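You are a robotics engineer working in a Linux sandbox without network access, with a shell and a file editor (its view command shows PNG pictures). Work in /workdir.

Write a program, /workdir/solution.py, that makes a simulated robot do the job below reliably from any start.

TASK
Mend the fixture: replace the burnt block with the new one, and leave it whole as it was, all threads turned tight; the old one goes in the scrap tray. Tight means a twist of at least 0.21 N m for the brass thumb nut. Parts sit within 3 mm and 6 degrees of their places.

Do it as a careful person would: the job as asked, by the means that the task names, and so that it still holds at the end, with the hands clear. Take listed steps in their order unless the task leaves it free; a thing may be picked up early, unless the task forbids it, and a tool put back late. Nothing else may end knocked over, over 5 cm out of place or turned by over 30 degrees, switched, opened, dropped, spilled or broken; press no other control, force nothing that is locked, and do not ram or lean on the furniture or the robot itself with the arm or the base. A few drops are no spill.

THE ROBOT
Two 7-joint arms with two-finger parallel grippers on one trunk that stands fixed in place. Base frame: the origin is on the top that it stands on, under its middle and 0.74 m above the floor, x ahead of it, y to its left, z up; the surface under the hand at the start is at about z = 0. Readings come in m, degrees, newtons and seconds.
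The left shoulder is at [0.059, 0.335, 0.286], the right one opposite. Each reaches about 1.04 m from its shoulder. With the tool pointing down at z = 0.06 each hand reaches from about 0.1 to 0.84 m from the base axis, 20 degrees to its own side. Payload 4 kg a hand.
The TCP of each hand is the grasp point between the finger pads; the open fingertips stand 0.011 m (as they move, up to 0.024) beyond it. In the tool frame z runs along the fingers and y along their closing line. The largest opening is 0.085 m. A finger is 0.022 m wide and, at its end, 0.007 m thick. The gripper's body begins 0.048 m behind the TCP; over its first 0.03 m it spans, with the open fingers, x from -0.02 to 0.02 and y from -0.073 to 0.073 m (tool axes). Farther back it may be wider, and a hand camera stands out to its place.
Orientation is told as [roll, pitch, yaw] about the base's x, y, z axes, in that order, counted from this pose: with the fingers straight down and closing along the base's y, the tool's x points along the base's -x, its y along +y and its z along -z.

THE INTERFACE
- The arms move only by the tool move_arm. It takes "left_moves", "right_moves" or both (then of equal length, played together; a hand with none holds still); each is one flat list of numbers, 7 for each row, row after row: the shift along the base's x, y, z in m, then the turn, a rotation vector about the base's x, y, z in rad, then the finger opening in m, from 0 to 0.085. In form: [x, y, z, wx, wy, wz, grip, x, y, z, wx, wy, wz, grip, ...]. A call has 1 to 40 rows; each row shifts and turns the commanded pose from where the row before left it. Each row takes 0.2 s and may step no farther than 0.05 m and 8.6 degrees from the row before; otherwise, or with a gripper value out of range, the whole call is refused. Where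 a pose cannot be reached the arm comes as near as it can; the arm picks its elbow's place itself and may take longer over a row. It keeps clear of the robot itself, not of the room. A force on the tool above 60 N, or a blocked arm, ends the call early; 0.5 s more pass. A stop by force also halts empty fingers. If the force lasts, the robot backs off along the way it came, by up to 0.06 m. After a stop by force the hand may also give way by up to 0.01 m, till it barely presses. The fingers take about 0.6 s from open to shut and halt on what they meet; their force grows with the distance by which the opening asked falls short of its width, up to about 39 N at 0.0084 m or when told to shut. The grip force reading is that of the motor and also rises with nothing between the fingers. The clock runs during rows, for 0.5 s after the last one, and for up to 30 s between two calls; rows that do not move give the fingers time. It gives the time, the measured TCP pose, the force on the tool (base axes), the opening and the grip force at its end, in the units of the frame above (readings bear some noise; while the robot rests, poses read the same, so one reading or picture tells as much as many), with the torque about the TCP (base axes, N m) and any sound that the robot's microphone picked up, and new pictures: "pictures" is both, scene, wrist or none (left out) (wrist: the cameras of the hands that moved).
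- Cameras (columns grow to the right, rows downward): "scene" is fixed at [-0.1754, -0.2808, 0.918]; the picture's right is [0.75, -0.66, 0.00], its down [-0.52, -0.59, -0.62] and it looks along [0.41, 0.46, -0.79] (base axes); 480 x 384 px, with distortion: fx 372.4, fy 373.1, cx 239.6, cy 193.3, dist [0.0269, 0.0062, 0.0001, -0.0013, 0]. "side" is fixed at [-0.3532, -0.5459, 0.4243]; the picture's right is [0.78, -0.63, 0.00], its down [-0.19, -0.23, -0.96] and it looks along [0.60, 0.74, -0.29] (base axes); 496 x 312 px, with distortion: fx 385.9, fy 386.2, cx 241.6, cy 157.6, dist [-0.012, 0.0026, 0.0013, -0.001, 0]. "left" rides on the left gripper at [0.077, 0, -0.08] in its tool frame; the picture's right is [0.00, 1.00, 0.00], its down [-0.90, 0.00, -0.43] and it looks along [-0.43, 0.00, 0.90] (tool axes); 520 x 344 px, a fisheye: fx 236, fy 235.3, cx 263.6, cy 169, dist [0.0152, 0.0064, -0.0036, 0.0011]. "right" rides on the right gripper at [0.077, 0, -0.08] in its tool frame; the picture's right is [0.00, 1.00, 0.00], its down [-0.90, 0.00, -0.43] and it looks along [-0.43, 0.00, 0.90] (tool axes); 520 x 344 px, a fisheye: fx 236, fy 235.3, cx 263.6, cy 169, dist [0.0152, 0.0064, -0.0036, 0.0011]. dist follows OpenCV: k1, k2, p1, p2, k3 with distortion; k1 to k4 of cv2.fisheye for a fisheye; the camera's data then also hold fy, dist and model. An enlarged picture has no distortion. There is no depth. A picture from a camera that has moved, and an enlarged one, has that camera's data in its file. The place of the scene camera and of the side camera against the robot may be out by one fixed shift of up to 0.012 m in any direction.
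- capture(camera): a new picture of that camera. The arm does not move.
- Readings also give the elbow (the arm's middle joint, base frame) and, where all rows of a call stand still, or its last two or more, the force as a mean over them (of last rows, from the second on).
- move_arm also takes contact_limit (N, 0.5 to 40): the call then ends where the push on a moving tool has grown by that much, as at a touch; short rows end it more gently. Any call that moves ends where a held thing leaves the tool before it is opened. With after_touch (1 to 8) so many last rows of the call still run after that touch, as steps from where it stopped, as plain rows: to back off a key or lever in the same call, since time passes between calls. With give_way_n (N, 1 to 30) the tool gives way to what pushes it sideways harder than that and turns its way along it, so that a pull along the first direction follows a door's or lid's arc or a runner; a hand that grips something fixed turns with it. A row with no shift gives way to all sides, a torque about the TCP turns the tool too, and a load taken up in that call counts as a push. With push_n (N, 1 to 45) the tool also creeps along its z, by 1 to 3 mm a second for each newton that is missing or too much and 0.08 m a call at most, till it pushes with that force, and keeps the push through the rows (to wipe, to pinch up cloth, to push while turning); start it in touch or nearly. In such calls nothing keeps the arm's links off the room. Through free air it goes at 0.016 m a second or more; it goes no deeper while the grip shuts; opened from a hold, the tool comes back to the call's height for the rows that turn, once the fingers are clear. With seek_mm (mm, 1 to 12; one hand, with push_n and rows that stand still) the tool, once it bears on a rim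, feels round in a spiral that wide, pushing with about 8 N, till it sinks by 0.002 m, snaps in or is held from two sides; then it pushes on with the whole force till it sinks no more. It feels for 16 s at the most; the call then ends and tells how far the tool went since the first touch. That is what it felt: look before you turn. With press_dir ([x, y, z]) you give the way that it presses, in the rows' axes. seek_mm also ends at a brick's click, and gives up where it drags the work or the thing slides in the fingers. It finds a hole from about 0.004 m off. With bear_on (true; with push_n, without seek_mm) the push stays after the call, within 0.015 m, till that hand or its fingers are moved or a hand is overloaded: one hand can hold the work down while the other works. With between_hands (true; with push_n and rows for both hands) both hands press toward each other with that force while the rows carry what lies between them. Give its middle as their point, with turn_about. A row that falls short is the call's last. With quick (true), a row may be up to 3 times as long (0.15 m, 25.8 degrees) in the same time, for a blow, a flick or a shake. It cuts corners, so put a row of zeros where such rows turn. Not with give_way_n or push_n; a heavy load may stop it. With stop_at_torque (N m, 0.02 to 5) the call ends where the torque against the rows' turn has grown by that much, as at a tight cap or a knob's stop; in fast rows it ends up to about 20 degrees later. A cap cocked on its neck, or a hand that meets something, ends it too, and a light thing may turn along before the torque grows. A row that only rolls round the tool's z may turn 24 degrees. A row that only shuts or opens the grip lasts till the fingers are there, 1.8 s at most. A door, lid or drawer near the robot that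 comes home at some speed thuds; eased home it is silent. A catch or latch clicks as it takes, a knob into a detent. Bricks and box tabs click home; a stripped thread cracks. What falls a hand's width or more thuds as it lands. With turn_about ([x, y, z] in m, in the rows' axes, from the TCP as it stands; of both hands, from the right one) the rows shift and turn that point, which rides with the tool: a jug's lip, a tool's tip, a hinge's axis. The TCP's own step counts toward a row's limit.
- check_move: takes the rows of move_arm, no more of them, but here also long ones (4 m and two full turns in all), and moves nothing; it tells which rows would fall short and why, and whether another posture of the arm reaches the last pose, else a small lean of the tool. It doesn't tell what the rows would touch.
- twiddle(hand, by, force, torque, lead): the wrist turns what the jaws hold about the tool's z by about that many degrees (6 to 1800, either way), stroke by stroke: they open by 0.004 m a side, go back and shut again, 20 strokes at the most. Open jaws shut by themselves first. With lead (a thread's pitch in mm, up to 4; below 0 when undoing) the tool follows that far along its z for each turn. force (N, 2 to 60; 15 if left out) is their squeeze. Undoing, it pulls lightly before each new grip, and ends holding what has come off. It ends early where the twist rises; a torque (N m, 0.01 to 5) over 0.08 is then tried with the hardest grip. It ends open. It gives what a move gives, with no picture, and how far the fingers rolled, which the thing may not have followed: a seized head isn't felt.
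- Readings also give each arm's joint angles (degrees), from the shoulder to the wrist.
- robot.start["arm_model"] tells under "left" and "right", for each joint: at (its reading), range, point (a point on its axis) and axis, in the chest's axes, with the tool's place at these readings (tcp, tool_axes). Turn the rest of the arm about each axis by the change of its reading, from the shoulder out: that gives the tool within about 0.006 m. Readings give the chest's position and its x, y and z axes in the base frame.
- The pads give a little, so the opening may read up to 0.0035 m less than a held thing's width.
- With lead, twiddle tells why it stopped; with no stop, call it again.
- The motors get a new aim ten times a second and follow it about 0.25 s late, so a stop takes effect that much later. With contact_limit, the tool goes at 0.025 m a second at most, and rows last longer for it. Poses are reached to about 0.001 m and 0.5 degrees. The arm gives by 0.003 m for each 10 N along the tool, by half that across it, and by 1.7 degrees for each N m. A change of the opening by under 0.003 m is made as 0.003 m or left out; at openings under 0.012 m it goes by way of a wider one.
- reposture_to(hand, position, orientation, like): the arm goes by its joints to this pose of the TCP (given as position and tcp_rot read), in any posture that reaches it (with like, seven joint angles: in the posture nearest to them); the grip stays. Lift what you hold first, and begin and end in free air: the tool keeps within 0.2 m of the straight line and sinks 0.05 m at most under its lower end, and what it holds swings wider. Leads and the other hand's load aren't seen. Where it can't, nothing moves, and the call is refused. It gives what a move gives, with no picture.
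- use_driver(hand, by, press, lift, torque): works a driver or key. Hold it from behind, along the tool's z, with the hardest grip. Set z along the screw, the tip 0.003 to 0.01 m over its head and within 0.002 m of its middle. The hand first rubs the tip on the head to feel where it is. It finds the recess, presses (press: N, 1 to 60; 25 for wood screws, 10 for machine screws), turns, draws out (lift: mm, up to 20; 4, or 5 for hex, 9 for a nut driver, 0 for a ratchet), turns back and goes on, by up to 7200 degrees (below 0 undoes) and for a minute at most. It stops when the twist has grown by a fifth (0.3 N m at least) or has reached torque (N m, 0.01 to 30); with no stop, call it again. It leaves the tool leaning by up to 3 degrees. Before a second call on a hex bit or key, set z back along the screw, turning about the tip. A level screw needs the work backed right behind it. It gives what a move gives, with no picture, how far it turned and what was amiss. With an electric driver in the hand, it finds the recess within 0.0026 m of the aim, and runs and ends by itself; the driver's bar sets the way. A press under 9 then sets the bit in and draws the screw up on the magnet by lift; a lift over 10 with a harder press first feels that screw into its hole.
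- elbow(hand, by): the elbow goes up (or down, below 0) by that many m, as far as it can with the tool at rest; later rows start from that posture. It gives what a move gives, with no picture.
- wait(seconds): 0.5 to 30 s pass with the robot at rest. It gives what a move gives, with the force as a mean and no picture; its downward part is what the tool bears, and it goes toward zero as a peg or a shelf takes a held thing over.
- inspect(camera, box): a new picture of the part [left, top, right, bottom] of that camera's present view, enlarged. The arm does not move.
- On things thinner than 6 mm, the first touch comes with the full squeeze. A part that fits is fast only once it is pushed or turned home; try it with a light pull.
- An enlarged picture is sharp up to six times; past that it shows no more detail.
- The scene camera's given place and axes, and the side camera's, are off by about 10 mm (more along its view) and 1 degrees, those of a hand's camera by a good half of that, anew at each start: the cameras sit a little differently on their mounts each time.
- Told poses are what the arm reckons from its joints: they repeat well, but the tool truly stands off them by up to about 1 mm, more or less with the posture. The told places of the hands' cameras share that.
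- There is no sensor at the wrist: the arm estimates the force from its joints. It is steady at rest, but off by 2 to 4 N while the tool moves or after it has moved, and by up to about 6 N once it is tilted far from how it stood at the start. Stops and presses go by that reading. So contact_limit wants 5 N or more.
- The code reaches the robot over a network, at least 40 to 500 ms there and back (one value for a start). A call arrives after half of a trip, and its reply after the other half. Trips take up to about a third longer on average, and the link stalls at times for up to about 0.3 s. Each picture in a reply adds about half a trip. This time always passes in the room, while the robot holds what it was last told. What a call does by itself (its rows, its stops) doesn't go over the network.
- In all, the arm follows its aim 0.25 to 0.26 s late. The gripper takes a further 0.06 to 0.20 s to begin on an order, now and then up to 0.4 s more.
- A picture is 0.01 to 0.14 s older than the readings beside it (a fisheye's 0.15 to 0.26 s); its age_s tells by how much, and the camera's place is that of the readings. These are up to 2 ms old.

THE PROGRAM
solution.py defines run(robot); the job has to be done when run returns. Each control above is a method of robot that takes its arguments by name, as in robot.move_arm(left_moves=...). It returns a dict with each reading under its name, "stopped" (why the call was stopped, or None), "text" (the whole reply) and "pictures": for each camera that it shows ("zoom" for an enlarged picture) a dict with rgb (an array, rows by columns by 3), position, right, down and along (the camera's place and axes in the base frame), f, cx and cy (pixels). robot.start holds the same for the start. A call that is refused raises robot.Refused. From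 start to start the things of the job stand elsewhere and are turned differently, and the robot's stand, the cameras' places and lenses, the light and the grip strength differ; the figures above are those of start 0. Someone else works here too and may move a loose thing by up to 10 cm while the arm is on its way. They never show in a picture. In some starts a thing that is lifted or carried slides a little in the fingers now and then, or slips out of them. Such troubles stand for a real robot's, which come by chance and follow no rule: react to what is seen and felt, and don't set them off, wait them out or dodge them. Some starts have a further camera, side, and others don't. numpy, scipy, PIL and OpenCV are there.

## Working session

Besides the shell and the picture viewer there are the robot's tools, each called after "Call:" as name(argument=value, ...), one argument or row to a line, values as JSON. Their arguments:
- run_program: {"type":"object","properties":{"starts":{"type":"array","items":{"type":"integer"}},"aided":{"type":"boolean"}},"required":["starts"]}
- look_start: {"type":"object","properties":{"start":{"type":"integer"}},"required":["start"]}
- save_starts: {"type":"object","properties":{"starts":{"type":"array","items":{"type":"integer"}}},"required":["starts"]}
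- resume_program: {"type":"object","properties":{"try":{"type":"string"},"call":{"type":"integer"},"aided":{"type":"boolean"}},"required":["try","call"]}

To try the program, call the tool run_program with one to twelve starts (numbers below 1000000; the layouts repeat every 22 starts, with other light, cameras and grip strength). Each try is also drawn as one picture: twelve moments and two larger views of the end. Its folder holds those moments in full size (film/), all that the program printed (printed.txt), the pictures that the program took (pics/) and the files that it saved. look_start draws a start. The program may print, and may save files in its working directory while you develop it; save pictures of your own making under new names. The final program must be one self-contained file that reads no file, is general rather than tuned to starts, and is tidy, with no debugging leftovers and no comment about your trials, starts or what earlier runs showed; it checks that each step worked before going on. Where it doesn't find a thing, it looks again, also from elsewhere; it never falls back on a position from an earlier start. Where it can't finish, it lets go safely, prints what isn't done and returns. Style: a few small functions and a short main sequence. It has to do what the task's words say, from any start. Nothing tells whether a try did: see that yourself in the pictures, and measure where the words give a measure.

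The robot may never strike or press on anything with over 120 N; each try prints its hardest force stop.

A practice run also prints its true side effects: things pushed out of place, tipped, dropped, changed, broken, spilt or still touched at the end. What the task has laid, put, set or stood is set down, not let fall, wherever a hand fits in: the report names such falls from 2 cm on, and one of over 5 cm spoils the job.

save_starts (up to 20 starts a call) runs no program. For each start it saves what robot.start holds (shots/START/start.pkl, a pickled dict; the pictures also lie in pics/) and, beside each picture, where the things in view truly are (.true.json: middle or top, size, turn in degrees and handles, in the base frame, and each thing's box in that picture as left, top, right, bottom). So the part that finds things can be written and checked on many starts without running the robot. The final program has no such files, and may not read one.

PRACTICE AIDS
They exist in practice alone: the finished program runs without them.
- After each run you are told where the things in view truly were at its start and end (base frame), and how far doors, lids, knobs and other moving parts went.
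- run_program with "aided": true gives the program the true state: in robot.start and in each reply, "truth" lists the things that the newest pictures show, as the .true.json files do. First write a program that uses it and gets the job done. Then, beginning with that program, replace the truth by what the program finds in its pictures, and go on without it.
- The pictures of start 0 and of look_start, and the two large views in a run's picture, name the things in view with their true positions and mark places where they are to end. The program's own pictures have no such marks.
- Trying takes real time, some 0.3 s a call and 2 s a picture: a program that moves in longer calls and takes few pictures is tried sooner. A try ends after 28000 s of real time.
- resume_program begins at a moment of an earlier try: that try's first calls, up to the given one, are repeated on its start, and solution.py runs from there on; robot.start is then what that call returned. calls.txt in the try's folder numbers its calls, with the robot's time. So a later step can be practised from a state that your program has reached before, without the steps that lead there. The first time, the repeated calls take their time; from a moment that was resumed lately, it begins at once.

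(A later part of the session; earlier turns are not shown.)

```bash
cd /workdir; cat solution.py | sed -n 520,1040p
```

```text
        self.arms = [Arm(robot, side) for side in ('left', 'right')]
        self.tray = Part('scrap tray', 'orange', (0.16, 0.12, 0.03), 0.015)
        self.base = Part('fixture base', 'orange', (0.216, 0.116, 0), 0.052)
        self.new, self.burnt = (Part(name, colour, (0.072, 0.04, 0.024), 0.012, [(0.02, 90, 0), (0.036, 0, 90), (0.018, 0, 180)], [shift(yaw=np.pi / 2)],
                                     shift(z=0.012), 0.003, 0.008) for name, colour in (('new block', 'yellow'), ('burnt block', 'brown')))
        self.plate = Part('nest plate', 'blue', (0.18, 0.052, 0.008), 0.004, [], [], shift(z=0.029), 0.0025, 0.064)
        self.bar = Part('press bar', 'silver', (0.1795, 0.0355, 0), 0.026, [(0.02, 49, 0), (0.02, -49, 0)], [], shift(z=0.073), 0.019, 0.026)
        self.spacers = [Part('spacer', 'black', (0.02, 0.02, 0.03), 0.015, [(0.01, 0, 90)], [shift(roll=np.pi / 2)],
                             shift(x, z=0.048), 0.009, 0.056) for x in POSTS]
        self.nuts = [Part('thumb nut', 'yellow', (0.028, 0.028, 0.0106), 0.0107, [(0.013, 0, -90), (0.013, 0, 90), (0.0053, 0, 180)],
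                          [shift(z=-0.0027, roll=np.pi / 2)], shift(x, z=0.0907), 0.008, 0.009, boss=0.0072) for x in POSTS]
        posts = [Part('post', None, (0.008, 0.008, 0), 0, seat=shift(x, z=0.089)) for x in POSTS]
        guides = [Part('guide', 'black', (0.02, 0.052, 0), 0, seat=shift(x, z=0.012)) for x in (-0.032, 0.032)]
        self.riders = [self.burnt, self.plate, self.bar, *self.spacers, *self.nuts, *posts, *guides]
        for part in self.riders:
            part.on, part.local = self.base, shift(z=-THREAD * (part in self.nuts)) @ part.seat

    # Finding things

    def survey(self):
        """Maps the bench from above, finds the things and chooses the arm for the fixture."""
        views, bench = [], self.bench
        for arm in self.arms:
            arm.draw_in()
            view = arm.look()
            arm.bench_colour = view.commonest(grid(np.linspace(-0.03, 0.3, 20), np.linspace(-0.35, 0.35, 50) - 0.25 * arm.sense, [0]))
            views.append(View(view.picture, arm))
            bench.note_bare(views[-1])
        for arm in self.arms:
            arm.park()
        for part, riders in ((self.tray, []), (self.base, self.riders), (self.new, [])):
            bench.parts += [part, *riders]
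            score, at = best(bench.search([view], part, part.lies[0]) for view in views)
            part.note(shift(*at[:2, 3], yaw=pose_of(at)[5]) @ part.lies[0])
        bench.note_strangers([view.camera[:3, 3] for view in views])
        ease = lambda arm, *parts: min(0.2, *(arm.posture(part.frame @ part.turns @ part.holds[0])[1].max() for part in parts))
        self.main = max(self.arms, key=lambda arm: 10 * ease(arm, self.burnt, *self.spacers) + (ease(arm, self.new) > 0) / 2
                        + min(len(self.spots(self.plate, self.plate.lies[0], [arm])) / 80, 1))

    def calibrate(self, thing, arm):
        """Looks at a thing from several sides to learn how the camera sits on the hand."""
        self.regain(thing)
        views, values, end = [], np.zeros(9), 0.7 * thing.corners[:, 0].max()
        for x, z, wrist in ((0, 0.19, 0), (0, 0.19, 2.1), (-end, 0.16, 1), (end, 0.16, -1), (0, 0.19, -2.1)):
            self.travel(arm, self.upright(arm, shift(z=z) @ thing.frame @ shift(x), wrist, 0.01), OPEN)
            views.append(arm.look(thing.points()))
            thing.note(thing.fit(views[-1:], thing.frame, reach=0.02)[1], thing.on)
        start, details = thing.frame, [thing] + [part for part in (self.bar, *self.nuts) if part.on is thing]
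        edges = [(view, np.eye(4), view.edges(thing, thing.refit([view], start, (0, 1, 2, 5))[1], 0.001)) for view in views]
        for reach in (0.003, 0.0015, 0):
            def residue(values):
                at, mount = moved(start, values[6:], (0, 1, 5)), frame(values[:6])
                return np.concatenate([edge[3] * view.misfit(edge, at @ seat, view.told @ mount) for view, seat, edge in edges] + [0.01 * values])

            values = optimize.least_squares(residue, values, loss='cauchy', f_scale=0.0003, x_scale=0.01, gtol=1e-14).x
            arm.mount = frame(values[:6])
            thing.note(moved(start, values[6:], (0, 1, 5)), thing.on)
            views = [View(view.picture, arm) for view in views]
            edges = [(view, inv(thing.frame) @ part.frame, view.edges(part, part.frame, reach)) for view in views for part in details]
        likely = norm(values[:3]) < 0.045 and norm(values[3:6]) < 0.07
        arm.calibrated = likely and np.median([thing.fit([view], thing.frame)[0] for view in views]) > 0.5
        if not arm.calibrated:
            arm.mount, thing.lost = np.eye(4), 1
            raise Trouble(f'the {thing.name} is not where it was')
        return True

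    def locate(self, part, enough=0.55, tries=12):
        """Looks whether a thing is still in its place, and notes that place more exactly."""
        part = self.base if part.on is self.base else part
        seen, at = part.refit([self.arm.look(part.points())], part.frame, tries=tries)
        if seen < enough:
            part.lost = 1
            raise Trouble(f'the {part.name} is not where it was')
        if seen > 0.5:
            part.note(at, part.on)

    def support(self, part, at):
        """The base if the part is seated in that frame, the tray if it lies in there, else None."""
        if part in (self.tray, self.base):
            return None
        x, y, z = (inv(self.base.frame @ part.seat) @ at)[:3, 3]
        if np.hypot(x, y) < 0.003 and -0.003 - THREAD * (part in self.nuts) < z < 0.003 and lean(at @ part.turns).min() < 0.1:
            return self.base
        return self.tray if (abs(placed(inv(self.tray.frame) @ at, part.corners)) < [0.082, 0.062, 0.07]).all() else None

    def look_round(self, at, points=None):
        """Pictures of that place from three sides, by the arm that is at work unless that is too far for it."""
        able = [self.arm or self.main] + [arm for arm in self.arms if arm.calibrated]
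        views, arm = [], min(able, key=lambda arm: max(norm(at[:2, 3] - arm.shoulder[:2]), 0.75))
        for wrist in np.array([-2, 0, 2]) * np.sign(-arm.joints[6] or 1) + RANDOM.uniform(-0.4, 0.4):
            self.travel(arm, self.upright(arm, shift(*at[:2, 3], 0.2), wrist, 0.03 if points is not None else 0.08), OPEN)
            views.append(arm.look(points))
        return views

    def guesses(self, part, views, where):
        """Scores and frames for the part in each way that it may lie in these cells, and for its being caught on the fixture."""
        if part.seat is None or not self.arm.calibrated:
            return [self.bench.search(views, part, part.lies[0], where)]
        level = (self.base.frame @ part.seat - part.lies[0])[2, 3] + 0.01
        return [*(self.bench.search(views, part, lie, where) for lie in part.lies),
                self.bench.search(views, part, part.lies[0], where & self.bench.cover(self.base.points(), 0.02), level)]

    def examine(self, part, views, at):
        """The frame that suits close pictures of a place best, a level one if that will do, and how much of the outline is seen."""
        guesses = self.guesses(part, views, self.bench.distance(at[:2, 3]) < 0.03 + norm(part.corners[0]))
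        if not self.arm.calibrated:  # Its pictures don't agree yet.
            return part.refit(views[-1:], guesses[0][1], (0, 1, 2, 5))[0], guesses[0][1]
        found = [part.refit(views, start, tries=6) for score, start in guesses if score > 0 or start is guesses[0][1]]
        if len(guesses) == 1:
            return found[0]
        found.append(part.fit(views, self.base.frame @ part.seat, (0, 1, 2, 5)))
        seen, at = best([(found[0][0] + 0.05, found[0][1]), *found])
        if seen < 0.75:
            self.bench.update(part, 0, 0)
            for share, leaning in (part.refit(views, start, range(6), 30 // len(found)) for _, start in found):
                if not part.round or -0.006 < self.bench.room(placed(leaning, part.corners)) < 0.002:  # It neither floats nor sinks in.
                    seen, at = best([(seen, at), (share - 0.12, leaning)])
        if 'block' in part.name and sum(view.pins(at @ shift(roll=np.pi)) - view.pins(at) for view in views) > 0:
            at = at @ shift(roll=np.pi)
        if part in self.nuts and abs(at[2, 2]) > 0.8 and (at[2, 2] < 0) != (np.mean([view.boss(at) for view in views]) > 0.058):
            at = at @ shift(z=-0.0054, roll=np.pi)
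        return seen, at

    def find(self, part):
        """Looks for a lost thing, first widely, then closely, and notes how it lies. Each new try looks from elsewhere."""
        bench, tries = self.bench, part.lost - 1
        part.lost += 1
        views = self.look_round(shift(*RANDOM.uniform(-0.05, 0.05, 2) * min(tries, 3)) @ part.frame)
        decoys = [bench.distance(decoy) > max(0.025, part.corners[:, 0].max() / 2) for decoy in self.decoys]
        near = best(self.guesses(part, views, np.all([bench.distance(part.frame[:2, 3]) < 0.2 + 0.1 * tries, *decoys], 0)))[1]
        views = self.look_round(near, placed(near, part.corners * 1.3))
        seen, at = self.examine(part, views, near)
        twin = any(other is not part and other.name == part.name and apart(at, other.frame) < 0.01 for other in bench.parts)
        if twin or seen < max(0.6 - 0.08 * tries, 0.3) or placed(at, part.corners)[:, 2].min() < -0.005:
            self.decoys = [*self.decoys[-1:], near[:2, 3]]
            raise Trouble(f'the {part.name} is not to be seen')
        if part is self.plate and not any(view.pads(at) for view in views) or part is self.bar and lean(at) < 0.2 and at[2, 3] < 0.016:
            raise Trouble(f'the {part.name} lies upside down')
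        self.decoys = []
        part.note(at, self.support(part, at))

    def regain(self, *things):
        for thing in things:
            if thing and thing.lost:
                self.find(thing)

    # Planning and moving

    def failures(self, hands):
        """How often the present step has failed with the hand about there."""
        return sum((apart(hands, other) < 0.06) & (abs(hands - other).max((-1, -2)) < 0.2) for other in self.shunned)

    def cost(self, arm, hands, widths, tilt=0.8, spare=0.0):
        """How awkward these frames of the hand are for grips that wide; infinite where it would touch something or fall short."""
        ease = np.minimum(arm.posture(hands)[1], arm.posture(shift(z=HOVER) @ hands)[1])
        failed = self.failures(hands)
        cost = np.where((ease > spare) & (lean(hands) < tilt) & (failed < 3), (0.35 - ease).clip(0) * (1 + 4 * lean(hands)) + 0.3 * failed, np.inf)
        for width in np.unique(widths):
            these = (cost < np.inf) & (widths == width)
            points = placed(hands[these], hand_points(width))
            cost[these] += np.where(self.bench.room(points, 0.15) > 0, 2 * self.bench.near(points) ** 0.5, np.inf)
        return cost

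    def upright(self, arm, at, wrist, leeway=0.0):
        """A pose there, or with some leeway nearby, with the fingers down and the last joint near that angle."""
        self.bench.update(margin=0.005)
        around = np.vstack([[0, 0, 0], *(circle(times * leeway, 0, 8) for times in (1, 2, 4, 8))])
        hands = shift(*(at[:3, 3] + around).T[..., None], yaw=np.arange(0, 6.28, 0.1)).reshape(-1, 4, 4)
        cost = self.cost(arm, hands, 0.036).clip(0, 99) + abs(arm.posture(hands)[0][:, 6] - wrist)
        return arm.pose_for(hands[np.argmin(cost + 15 * apart(hands @ shift(-leeway / 2), at))])

    def served(self, spots, part, arms):
        """Some of the spots where all these arms take the part easily: from above or, if it is tipped, aslant so as to right it."""
        self.bench.update(part)
        for arm in arms * (len(spots) > 0):
            holds, tipped, slope = part.plain_holds, lean(spots[0]), (spots[0] @ part.plain_holds)[:, 2]
            if tipped > 0.1:
                holds = holds[(lean(holds) < tipped - 0.45) & (slope[:, 2] > 0.7) & ((slope[:, 0] < -0.6) | (abs(slope[:, 0] - 0.5) < 0.1))]
            else:
                holds = holds[(lean(holds) < 0.1) & (part.span(holds) == part.width)]
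            cost = self.cost(arm, shift(z=0.003 * tipped) @ spots[:, None] @ holds, part.span(holds), spare=0.1 + 0.06 * tipped)
            spots = spots[(cost < 0.6).any(1)]
            if not len(spots):
                break
        return spots[np.isin(np.arange(len(spots)) + 1, np.geomspace(1, len(spots) + 1, 4000).astype(int))]

    def spots(self, part, lie, arms):
        return self.served(self.bench.spots(part, lie), part, arms)

    def keep_room(self):
        """Keeps spots free for the long parts, and one where a block can go from one hand to the other."""
        for part, arms in ((self.plate, [self.main]), (self.bar, [self.main]), (self.new, self.arms)):
            self.bench.kept += [(part.width, placed(spot, part.corners)) for spot in self.spots(part, part.lies[0], arms)[:1]]

    def plan(self, part, goals, on=None):
        """The arm, hold and goal that move the part with the least tilt and travel; None if there are none."""
        self.bench.update(part, 0.0025, self.caution)
        held, fixture, found = part.on in self.arms, self.base in (on, part.on), [(-np.inf, None)]
        turns, holds = (part.turns[:1], inv(part.local)[None]) if held else (part.turns, part.holds)
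        widths, tilt, slant = part.span(holds), 0.6 if fixture else 0.8, np.arccos((goals[:, 2, :3] @ holds[:, :3, 2].T).clip(-1, 1))
        for arm in [part.on] if held else [self.main] if fixture else self.arms:
            starts = part.frame @ turns[:, None] @ holds
            wrist = arm.posture(starts)[0][..., 6]
            first = 0 * wrist if held else self.cost(arm, starts, widths, tilt) + lean(starts) + part.hold_costs + 0.01 * abs(wrist - arm.joints[6])
            rough = first.min(0) + slant + apart(goals, part.frame)[:, None] + 0.6 * (arm is not self.arm)
            rough[(slant > tilt + 0.3 * (on is None)) | (fixture & (widths != part.width))] = np.inf
            order = np.argsort(rough, axis=None)[:np.isfinite(rough).sum()]
            for batch in range(0, len(order), 12000):
                goal, hold = np.unravel_index(order[batch:batch + 12000], rough.shape)
                ends, turn = eased(goals[goal] @ holds[hold]), first.argmin(0)[hold]
                total = rough[goal, hold] + self.cost(arm, shift(z=0.002 * (on is None)) @ ends, widths[hold], tilt) + 0.04 * abs(arm.posture(ends)[0][:, 6] - wrist[turn, hold])
                i = total.argmin()
                if total[i] < np.inf:
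                    found.append((-total[i], (arm, turns[turn[i]] @ holds[hold[i]], goals[goal[i]] @ inv(turns[turn[i]]))))
                    break
        return best(found)[1]

    def door(self, arm, toward):
        """The pose by which the arm passes between its home and the work: on that side, if there is room, else on the inner one."""
< truncated lines 220-240 >
... 3:] = arm.aim[3:] + turned * (goal - arm.aim)[3:]
            ways[..., 3:5] *= tilted
            ways[..., 5:] += bearing - bearing[:, :1] - turned * (bearing[:, -1:] - bearing[:, :1])
            paths += list(ways)
        paths = np.array(paths)
        for _ in range(2):
            lift, (joints, ease) = (0.018 - bench.room(placed(frame(paths), points))).clip(0), arm.posture(frame(paths))
            blocked = (lift > 0.3) | (ease < -0.25)
            z = paths[..., 2] + lift * ~blocked
            paths[..., 2] = np.minimum(np.maximum.accumulate(z, 1), np.maximum.accumulate(z[:, ::-1], 1)[:, ::-1])
        barred = (blocked & ~np.logical_and.accumulate(blocked, 1)).any(1) | blocked[:, -1]  # A way may begin in a bad place.
        barred |= abs(np.diff(joints[..., 6])).max(1) > 3
        lengths = norm(np.diff(paths[..., :3], axis=1), axis=2).sum(1)
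        risk = 3 * bench.near(placed(frame(paths), points)) ** 0.5 + len(load) * 0.3 * bench.widened(bench.fixed > 0, 0.05)[bench.cells(paths)]
        risk += 30 * (blocked | (ease < 0)) + 5 * self.failures(frame(paths))
        way = np.argmin(lengths + 2 * z.max(1) + (0.3 - ease.min(1)).clip(0) + risk.mean(1) + 99 * barred)
        if barred[way]:
            raise Trouble('there is no clear way')
        count = int(max(lengths[way] / 0.028, abs(np.diff(paths[way, :, 3:], axis=0)).sum() / 0.135)) + 1
        path = paths[way, np.linspace(0, len(share) - 1, count + 1).round().astype(int)]
        path[:, 2] = ndimage.maximum_filter1d(path[:, 2], 3)
        for leg in np.array_split(path, len(path) // (8 if abs(path[:, 3:5]).max() < 0.6 else 3) + 1):  # Tilting swings the elbow.
            if not arm.move(*leg, leg[-1]):
                self.shunned.insert(0, arm.frame)
                raise Trouble('the arm was stopped on its way')
            arm.tuck()

    def retire(self):
        if self.arm:
            self.travel(self.arm, self.door(self.arm, self.arm.frame))
            self.arm.reposture(self.arm.home)
            self.arm.park()
        self.arm = None

    # Handling things

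    def lower(self, arm, pose):
        if not (arm.move(pose, contact_limit=12) and arm.settle(pose)):
            raise Trouble('the hand met something')

    def pick(self, arm, part, hold, doubt):
        """Takes the part in that hold and lifts it clear of its place. Without doubt about that place, it may be out of sight."""
        hand, width = part.frame @ hold, part.span(hold)
        above = part.points()[:, 2].max() + 0.012 - placed(hand, hand_points(width))[:, 2].min()
        self.travel(arm, raised(arm.pose_for(hand) + above * slanted_up(hand), max(HOVER - above, 0)), width + SLACK)
        self.locate(part, 0.55 * doubt)
        if apart(part.frame @ hold, hand) > 0.008:
            raise Trouble(f'the {part.name} has been moved')
        self.lower(arm, arm.pose_for(part.frame @ hold) + above * slanted_up(hand))
        if part.on is not self.base:
            self.locate(part, 0.3 * doubt)
        pose = arm.pose_for(part.frame @ hold)
        self.lower(arm, pose)
        arm.grip(width - 0.009)
        self.bench.update(part)
        lift = 0.012 - min(self.bench.room(placed(part.frame, part.solid)), 0)
        before, part.on, part.local = (part.on, part.local), arm, inv(hold)
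        if not arm.holds(part):
            raise Trouble(f'the fingers missed the {part.name}')
        if not arm.move(raised(pose, lift), contact_limit=18):
            if arm.holds(part):
                arm.move(pose, contact_limit=12)
                part.on, part.local, part.lost = *before, 1
            raise Trouble(f'the {part.name} did not come away')

    def sink(self, arm, part, down, entry):
        """Lowers the held part till it rests, feeling for the way in where it catches; True if it got down."""
        for _ in range(3):
            if not arm.holds(part) or arm.move(down, down, contact_limit=10, step=0.003) or arm.pose[2] < down[2] + 0.003:
                break
            if entry and arm.holds(part):
                arm.read(self.robot.move_arm(**{arm.side + '_moves': [0.0] * 6 + [arm.gap]}, push_n=8, seek_mm=4, press_dir=[0, 0, -1]), new_aim=True)
                down[:2] = arm.pose[:2]
        return arm.holds(part) and arm.pose[2] < down[2] + 0.014

    def put(self, arm, part, goal, on):
        """Sets the held part down in the goal frame: on the base, in the tray or on the bench, and looks if it rests so."""
        entry, seat = part.entry * (on is self.base), inv(on.frame) @ goal if on else goal
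        self.travel(arm, raised(arm.pose_for(eased(goal @ inv(part.local))), entry + (0.06 if on is self.tray else 0.02)))
        if on and part not in (self.plate, self.bar):  # These two hide the base.
            self.locate(on, 0.35)
        seen, at = part.fit([arm.look(part.points())], part.frame, [2])
        if seen > 0.55 and at[2, 3] < part.frame[2, 3] - 0.002:
            part.note(at, arm)
        goal = on.frame @ seat if on else goal
        down = arm.pose_for(eased(goal @ inv(part.local)))
        self.lower(arm, raised(down, entry + 0.012))
        if not self.sink(arm, part, down, entry):
            self.base.lost = int(entry > 0)
            raise Trouble(f'the {part.name} did not go down')
        high = arm.pose[2] > down[2] + 0.0035
        part.note(goal, on)
        arm.release()
        seen, at = part.refit([arm.look(part.points())], goal)
        if seen < (0.3 if on is self.tray else 0.45) or (self.support(part, at) is not on if on else high):
            part.lost = 1
            raise Trouble(f'the {part.name} does not rest where it was put')
        part.note(goal if entry else at, on)
        if entry:
            self.locate(on, 0.35)

    def drag(self, part):
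        """Draws a part that is hemmed in toward the open, with the shut fingertips pressed on it; True if they get at it."""
        self.bench.update(part, 0.0025, self.caution)
        along, pitch, yaw = grid([0, 0.6, -0.6, 0.9, -0.9], [0, 0.26, -0.26, 0.52, -0.52], np.arange(0, 6.28, 0.13)).T
        points = placed(part.frame, along[:, None] * [(np.ptp(part.corners[:, 0]) - part.width) / 2, 0, 0])
        hands = shift(*points.T, pitch=pitch, yaw=yaw) @ shift(z=finger_reach(0))
        for way in self.bench.ways_out(part):
            costs = [self.cost(arm, hands, 0) + self.cost(arm, shift(*way) @ hands, 0) for arm in self.arms] + lean(hands) + 2 * abs(along)
            if costs.min() < np.inf:
                arm = self.arms[costs.min(1).argmin()]
                pose = arm.pose_for(hands[costs.min(0).argmin()])
                self.travel(arm, raised(pose, HOVER), 0.001)
                self.shunned.append(frame(pose))
                self.lower(arm, raised(pose, part.points()[:, 2].max() - part.frame[2, 3] + 0.005))
                arm.move(pose, pose, contact_limit=6)
                arm.move(arm.aim, arm.aim + np.r_[way, 0, 0, 0], step=0.003, push_n=6, press_dir=[0, 0, -1])
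                arm.aim = arm.pose
                return True

    def bring(self, part, goals=None, on=None):
        """Brings the part into one of the goal frames on a thing, or else to a free spot. Where that takes
        unscrewing, a new grip or a turn over first, it does only that and returns nothing true."""
        held, doubt = part.on in self.arms, not part.lost
        if not held:
            self.regain(self.base, on, part)
        if on and part.on is on:
            return True
        if part in self.nuts and part.on is self.base:
            return self.undo(part)
        plan, takers = on and not held and self.plan(part, on.frame @ goals, on), self.arms if on is self.tray else [self.main]
        detours = (self.plan(part, self.spots(part, lie, arms)) for lie in part.lies for arms in (takers, []))
        arm, hold, goal = plan or next(filter(None, detours), [None] * 3)
        if not arm:
            if not part.on and not self.drag(part):
                self.caution = 0.5  # What hems it in may lean away: the hand feels for that.
            part.lost = int(not held)
            raise Trouble(f'there is no way to move the {part.name}')
        if not arm.calibrated:
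            return not self.calibrate(self.base if part.round and norm(self.base.frame[:2, 3] - arm.shoulder[:2]) < 0.7 else part, arm)
        if not held:
            self.shunned.append(part.frame @ hold)
            self.pick(arm, part, hold, doubt)
            self.shunned.pop()
        self.shunned.append(eased(goal @ hold))
        self.put(arm, part, goal, on if plan else None)
        self.shunned.pop()
        return bool(plan) if on else part.stands()

    def stage(self, part):
        """Leaves the new block where the main arm takes it easily, or brings it to such a place."""
        return (part.stands() and len(self.served(part.frame[None], part, [self.main]))) or self.bring(part)

    def recover(self, part):
        """Gets the hand clear after a step that went wrong."""
        arm = self.arm
        if part.on is arm and not arm.holds(part):
            part.on, part.local, part.lost = None, shift(*arm.pose[:2]) @ part.lies[0], 1
        if part.on is not arm:
            arm.grip(max(arm.gap, min(arm.opening + SLACK, OPEN)))
        up = np.r_[arm.aim[:2], max(arm.aim[2], min(arm.aim[2] + 0.07, 0.2)), arm.aim[3:]]
        away = up[:2] - FEET[norm(FEET - up[:2], axis=1).argmin()]
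        arm.move(up, up) or arm.move(up + np.r_[0.2 * away, 0, 0, 0, 0])
        arm.tuck()

    def insist(self, step, part, *where):
        """Repeats a step, getting clear after each mishap, till it is done."""
        self.shunned, self.caution, reason = [], 1, f'the {part.name} could not be moved'
        for _ in range(24):
            try:
                if step(part, *where):
                    return
            except (Trouble, self.robot.Refused) as trouble:
                reason = trouble
                self.recover(part)
        raise Trouble(reason)

    # Threads

    def sweep(self, nut):
        """The hand's poses at both ends of the longest clear stroke round a nut, the undoing way."""
        middle = self.upright(self.main, nut.frame @ nut.holds[0], 0)
        poses = middle + np.linspace(-2.4, 2.4, 49)[:, None] * [0, 0, 0, 0, 0, 1]
        poses[:, 5] -= self.main.sense * self.main.posture(frame(middle))[0][6]
        self.bench.update(nut)
        runs = ndimage.label(self.cost(self.main, frame(poses), nut.width) < np.inf)[0]
        return poses[runs == np.bincount(runs, runs > 0).argmax()][[0, -1]]

    def strokes(self, nut, sense, most):
        """Turns a nut off (sense 1) or on (-1) by strokes of the wrist; tells the turns after each, still gripping."""
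        arm = self.main
        self.travel(arm, raised(self.sweep(nut).mean(0), HOVER), nut.width + SLACK)
        self.locate(nut)
        first, last = self.sweep(nut)[::sense]
        middle, stroke, left = (first + last) / 2, (last - first)[5] / 2 / np.pi, (nut.seat - nut.local)[2, 3]
        rise = lambda turns: np.clip(turns * LEAD, left - THREAD, left)
        arm.settle(raised(middle, 0.025))
        self.lower(arm, middle)
        for done in np.arange(0, sense * most, stroke):
            arm.move(raised(first, rise(done)), gap=nut.width + 0.012)
            arm.grip(nut.width - 0.006)
            if not arm.holds(nut):
                nut.lost = 1
                raise Trouble('the fingers missed a thumb nut')
            arm.move(raised(last, rise(done + stroke)))
            yield abs(done + stroke)
            arm.grip(nut.width + 0.012)
        arm.move(raised(first.clip(middle - 1, middle + 1), rise(done + stroke)))

    def undo(self, nut):
        """Unscrews a nut till it comes away in the hand."""
        arm, top, left = self.main, (self.base.frame @ nut.seat @ nut.holds[0])[2, 3], (nut.seat - nut.local)[2, 3]
        for turns in self.strokes(nut, 1, 10):
            if turns > 0.9 + left / LEAD and (arm.move(raised(arm.aim, 0.02), contact_limit=10) or arm.pose[2] > top + 0.008):
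                nut.on, nut.local = arm, inv(nut.holds[0])
                return
        raise Trouble('a thumb nut does not come off')

    def twist(self, nut, torque):
        """Turns the nut on by a third of a turn; True if the twist rose to that torque."""
        arm, start = self.main, self.main.aim
        reply = self.robot.twiddle(hand=arm.side, by=120, lead=LEAD * 1000, torque=torque)
        arm.read(reply, new_aim=True)
        lowest = (self.base.frame @ nut.seat @ nut.holds[0])[2, 3] - THREAD
        arm.move(np.r_[start[:2], max(arm.pose[2], lowest), start[3:]], gap=nut.width + 0.012)
        return 'rose to the torque' in (reply['stopped'] or '')

    def tighten(self, nut):
        """Screws a nut on till the twist is well over the tight one, and looks whether it is down on the bar."""
        if not self.bring(nut, nut.seat @ nut.turns, self.base):
            return False
        for _ in self.strokes(nut, -1, 4.2):
            pass
        tight = any(self.twist(nut, TIGHT) for _ in range(14))
        for torque in [TIGHT, TIGHT, 2 * TIGHT] * tight:
            self.twist(nut, torque)
        arm, nut.local = self.main, shift(z=-THREAD) @ nut.seat
        arm.release()
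        self.locate(nut)
        seen, at = nut.fit([arm.look(nut.points())], nut.frame, (0, 1))
        if not tight or seen < 0.45 or apart(at, nut.frame) > 0.0025:
            nut.lost = 1
            raise Trouble('a thumb nut is not tight')
        return True

    def let_go(self):
        """Sets down whatever a hand still holds and takes the hands away."""
        arm = self.arm
        if any(part.on is arm for part in self.bench.parts if arm):
            arm.move(np.r_[arm.aim[:2], 0.01, arm.aim[3:]], contact_limit=8)
            arm.release()


def tray_places(part):
    """Frames for the part on the tray's floor, any way up and well inside its walls."""
    inside = grid([0, -0.015, 0.015, -0.03, 0.03], [0, -0.015, 0.015], np.arange(0, 6.2, np.pi / 6))
    goals = np.vstack([shift(inside[:, 0], inside[:, 1], -0.011, yaw=inside[:, 2]) @ lie for lie in part.lies])
    return goals[(np.abs(placed(goals, part.corners)[..., :2]) < [0.06, 0.04]).all((1, 2))]


def run(robot):
    job = Job(robot)
    stack = [job.plate, *job.spacers, job.bar]
    try:
        job.survey()
        job.insist(job.calibrate, job.base, job.main)
        job.keep_room()
        job.insist(job.stage, job.new)
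        for part in [*job.nuts, *stack[::-1]]:
            job.insist(job.bring, part)
        job.insist(job.bring, job.burnt, tray_places(job.burnt), job.tray)
        for part in [job.new, *stack, *job.nuts]:
            job.insist(job.bring, part, part.seat @ part.turns, job.base)
        for nut in job.nuts:
            job.insist(job.tighten, nut)
        job.retire()
    except (Trouble, robot.Refused) as trouble:
        job.let_go()
        print('The fixture is not mended:', trouble)
```

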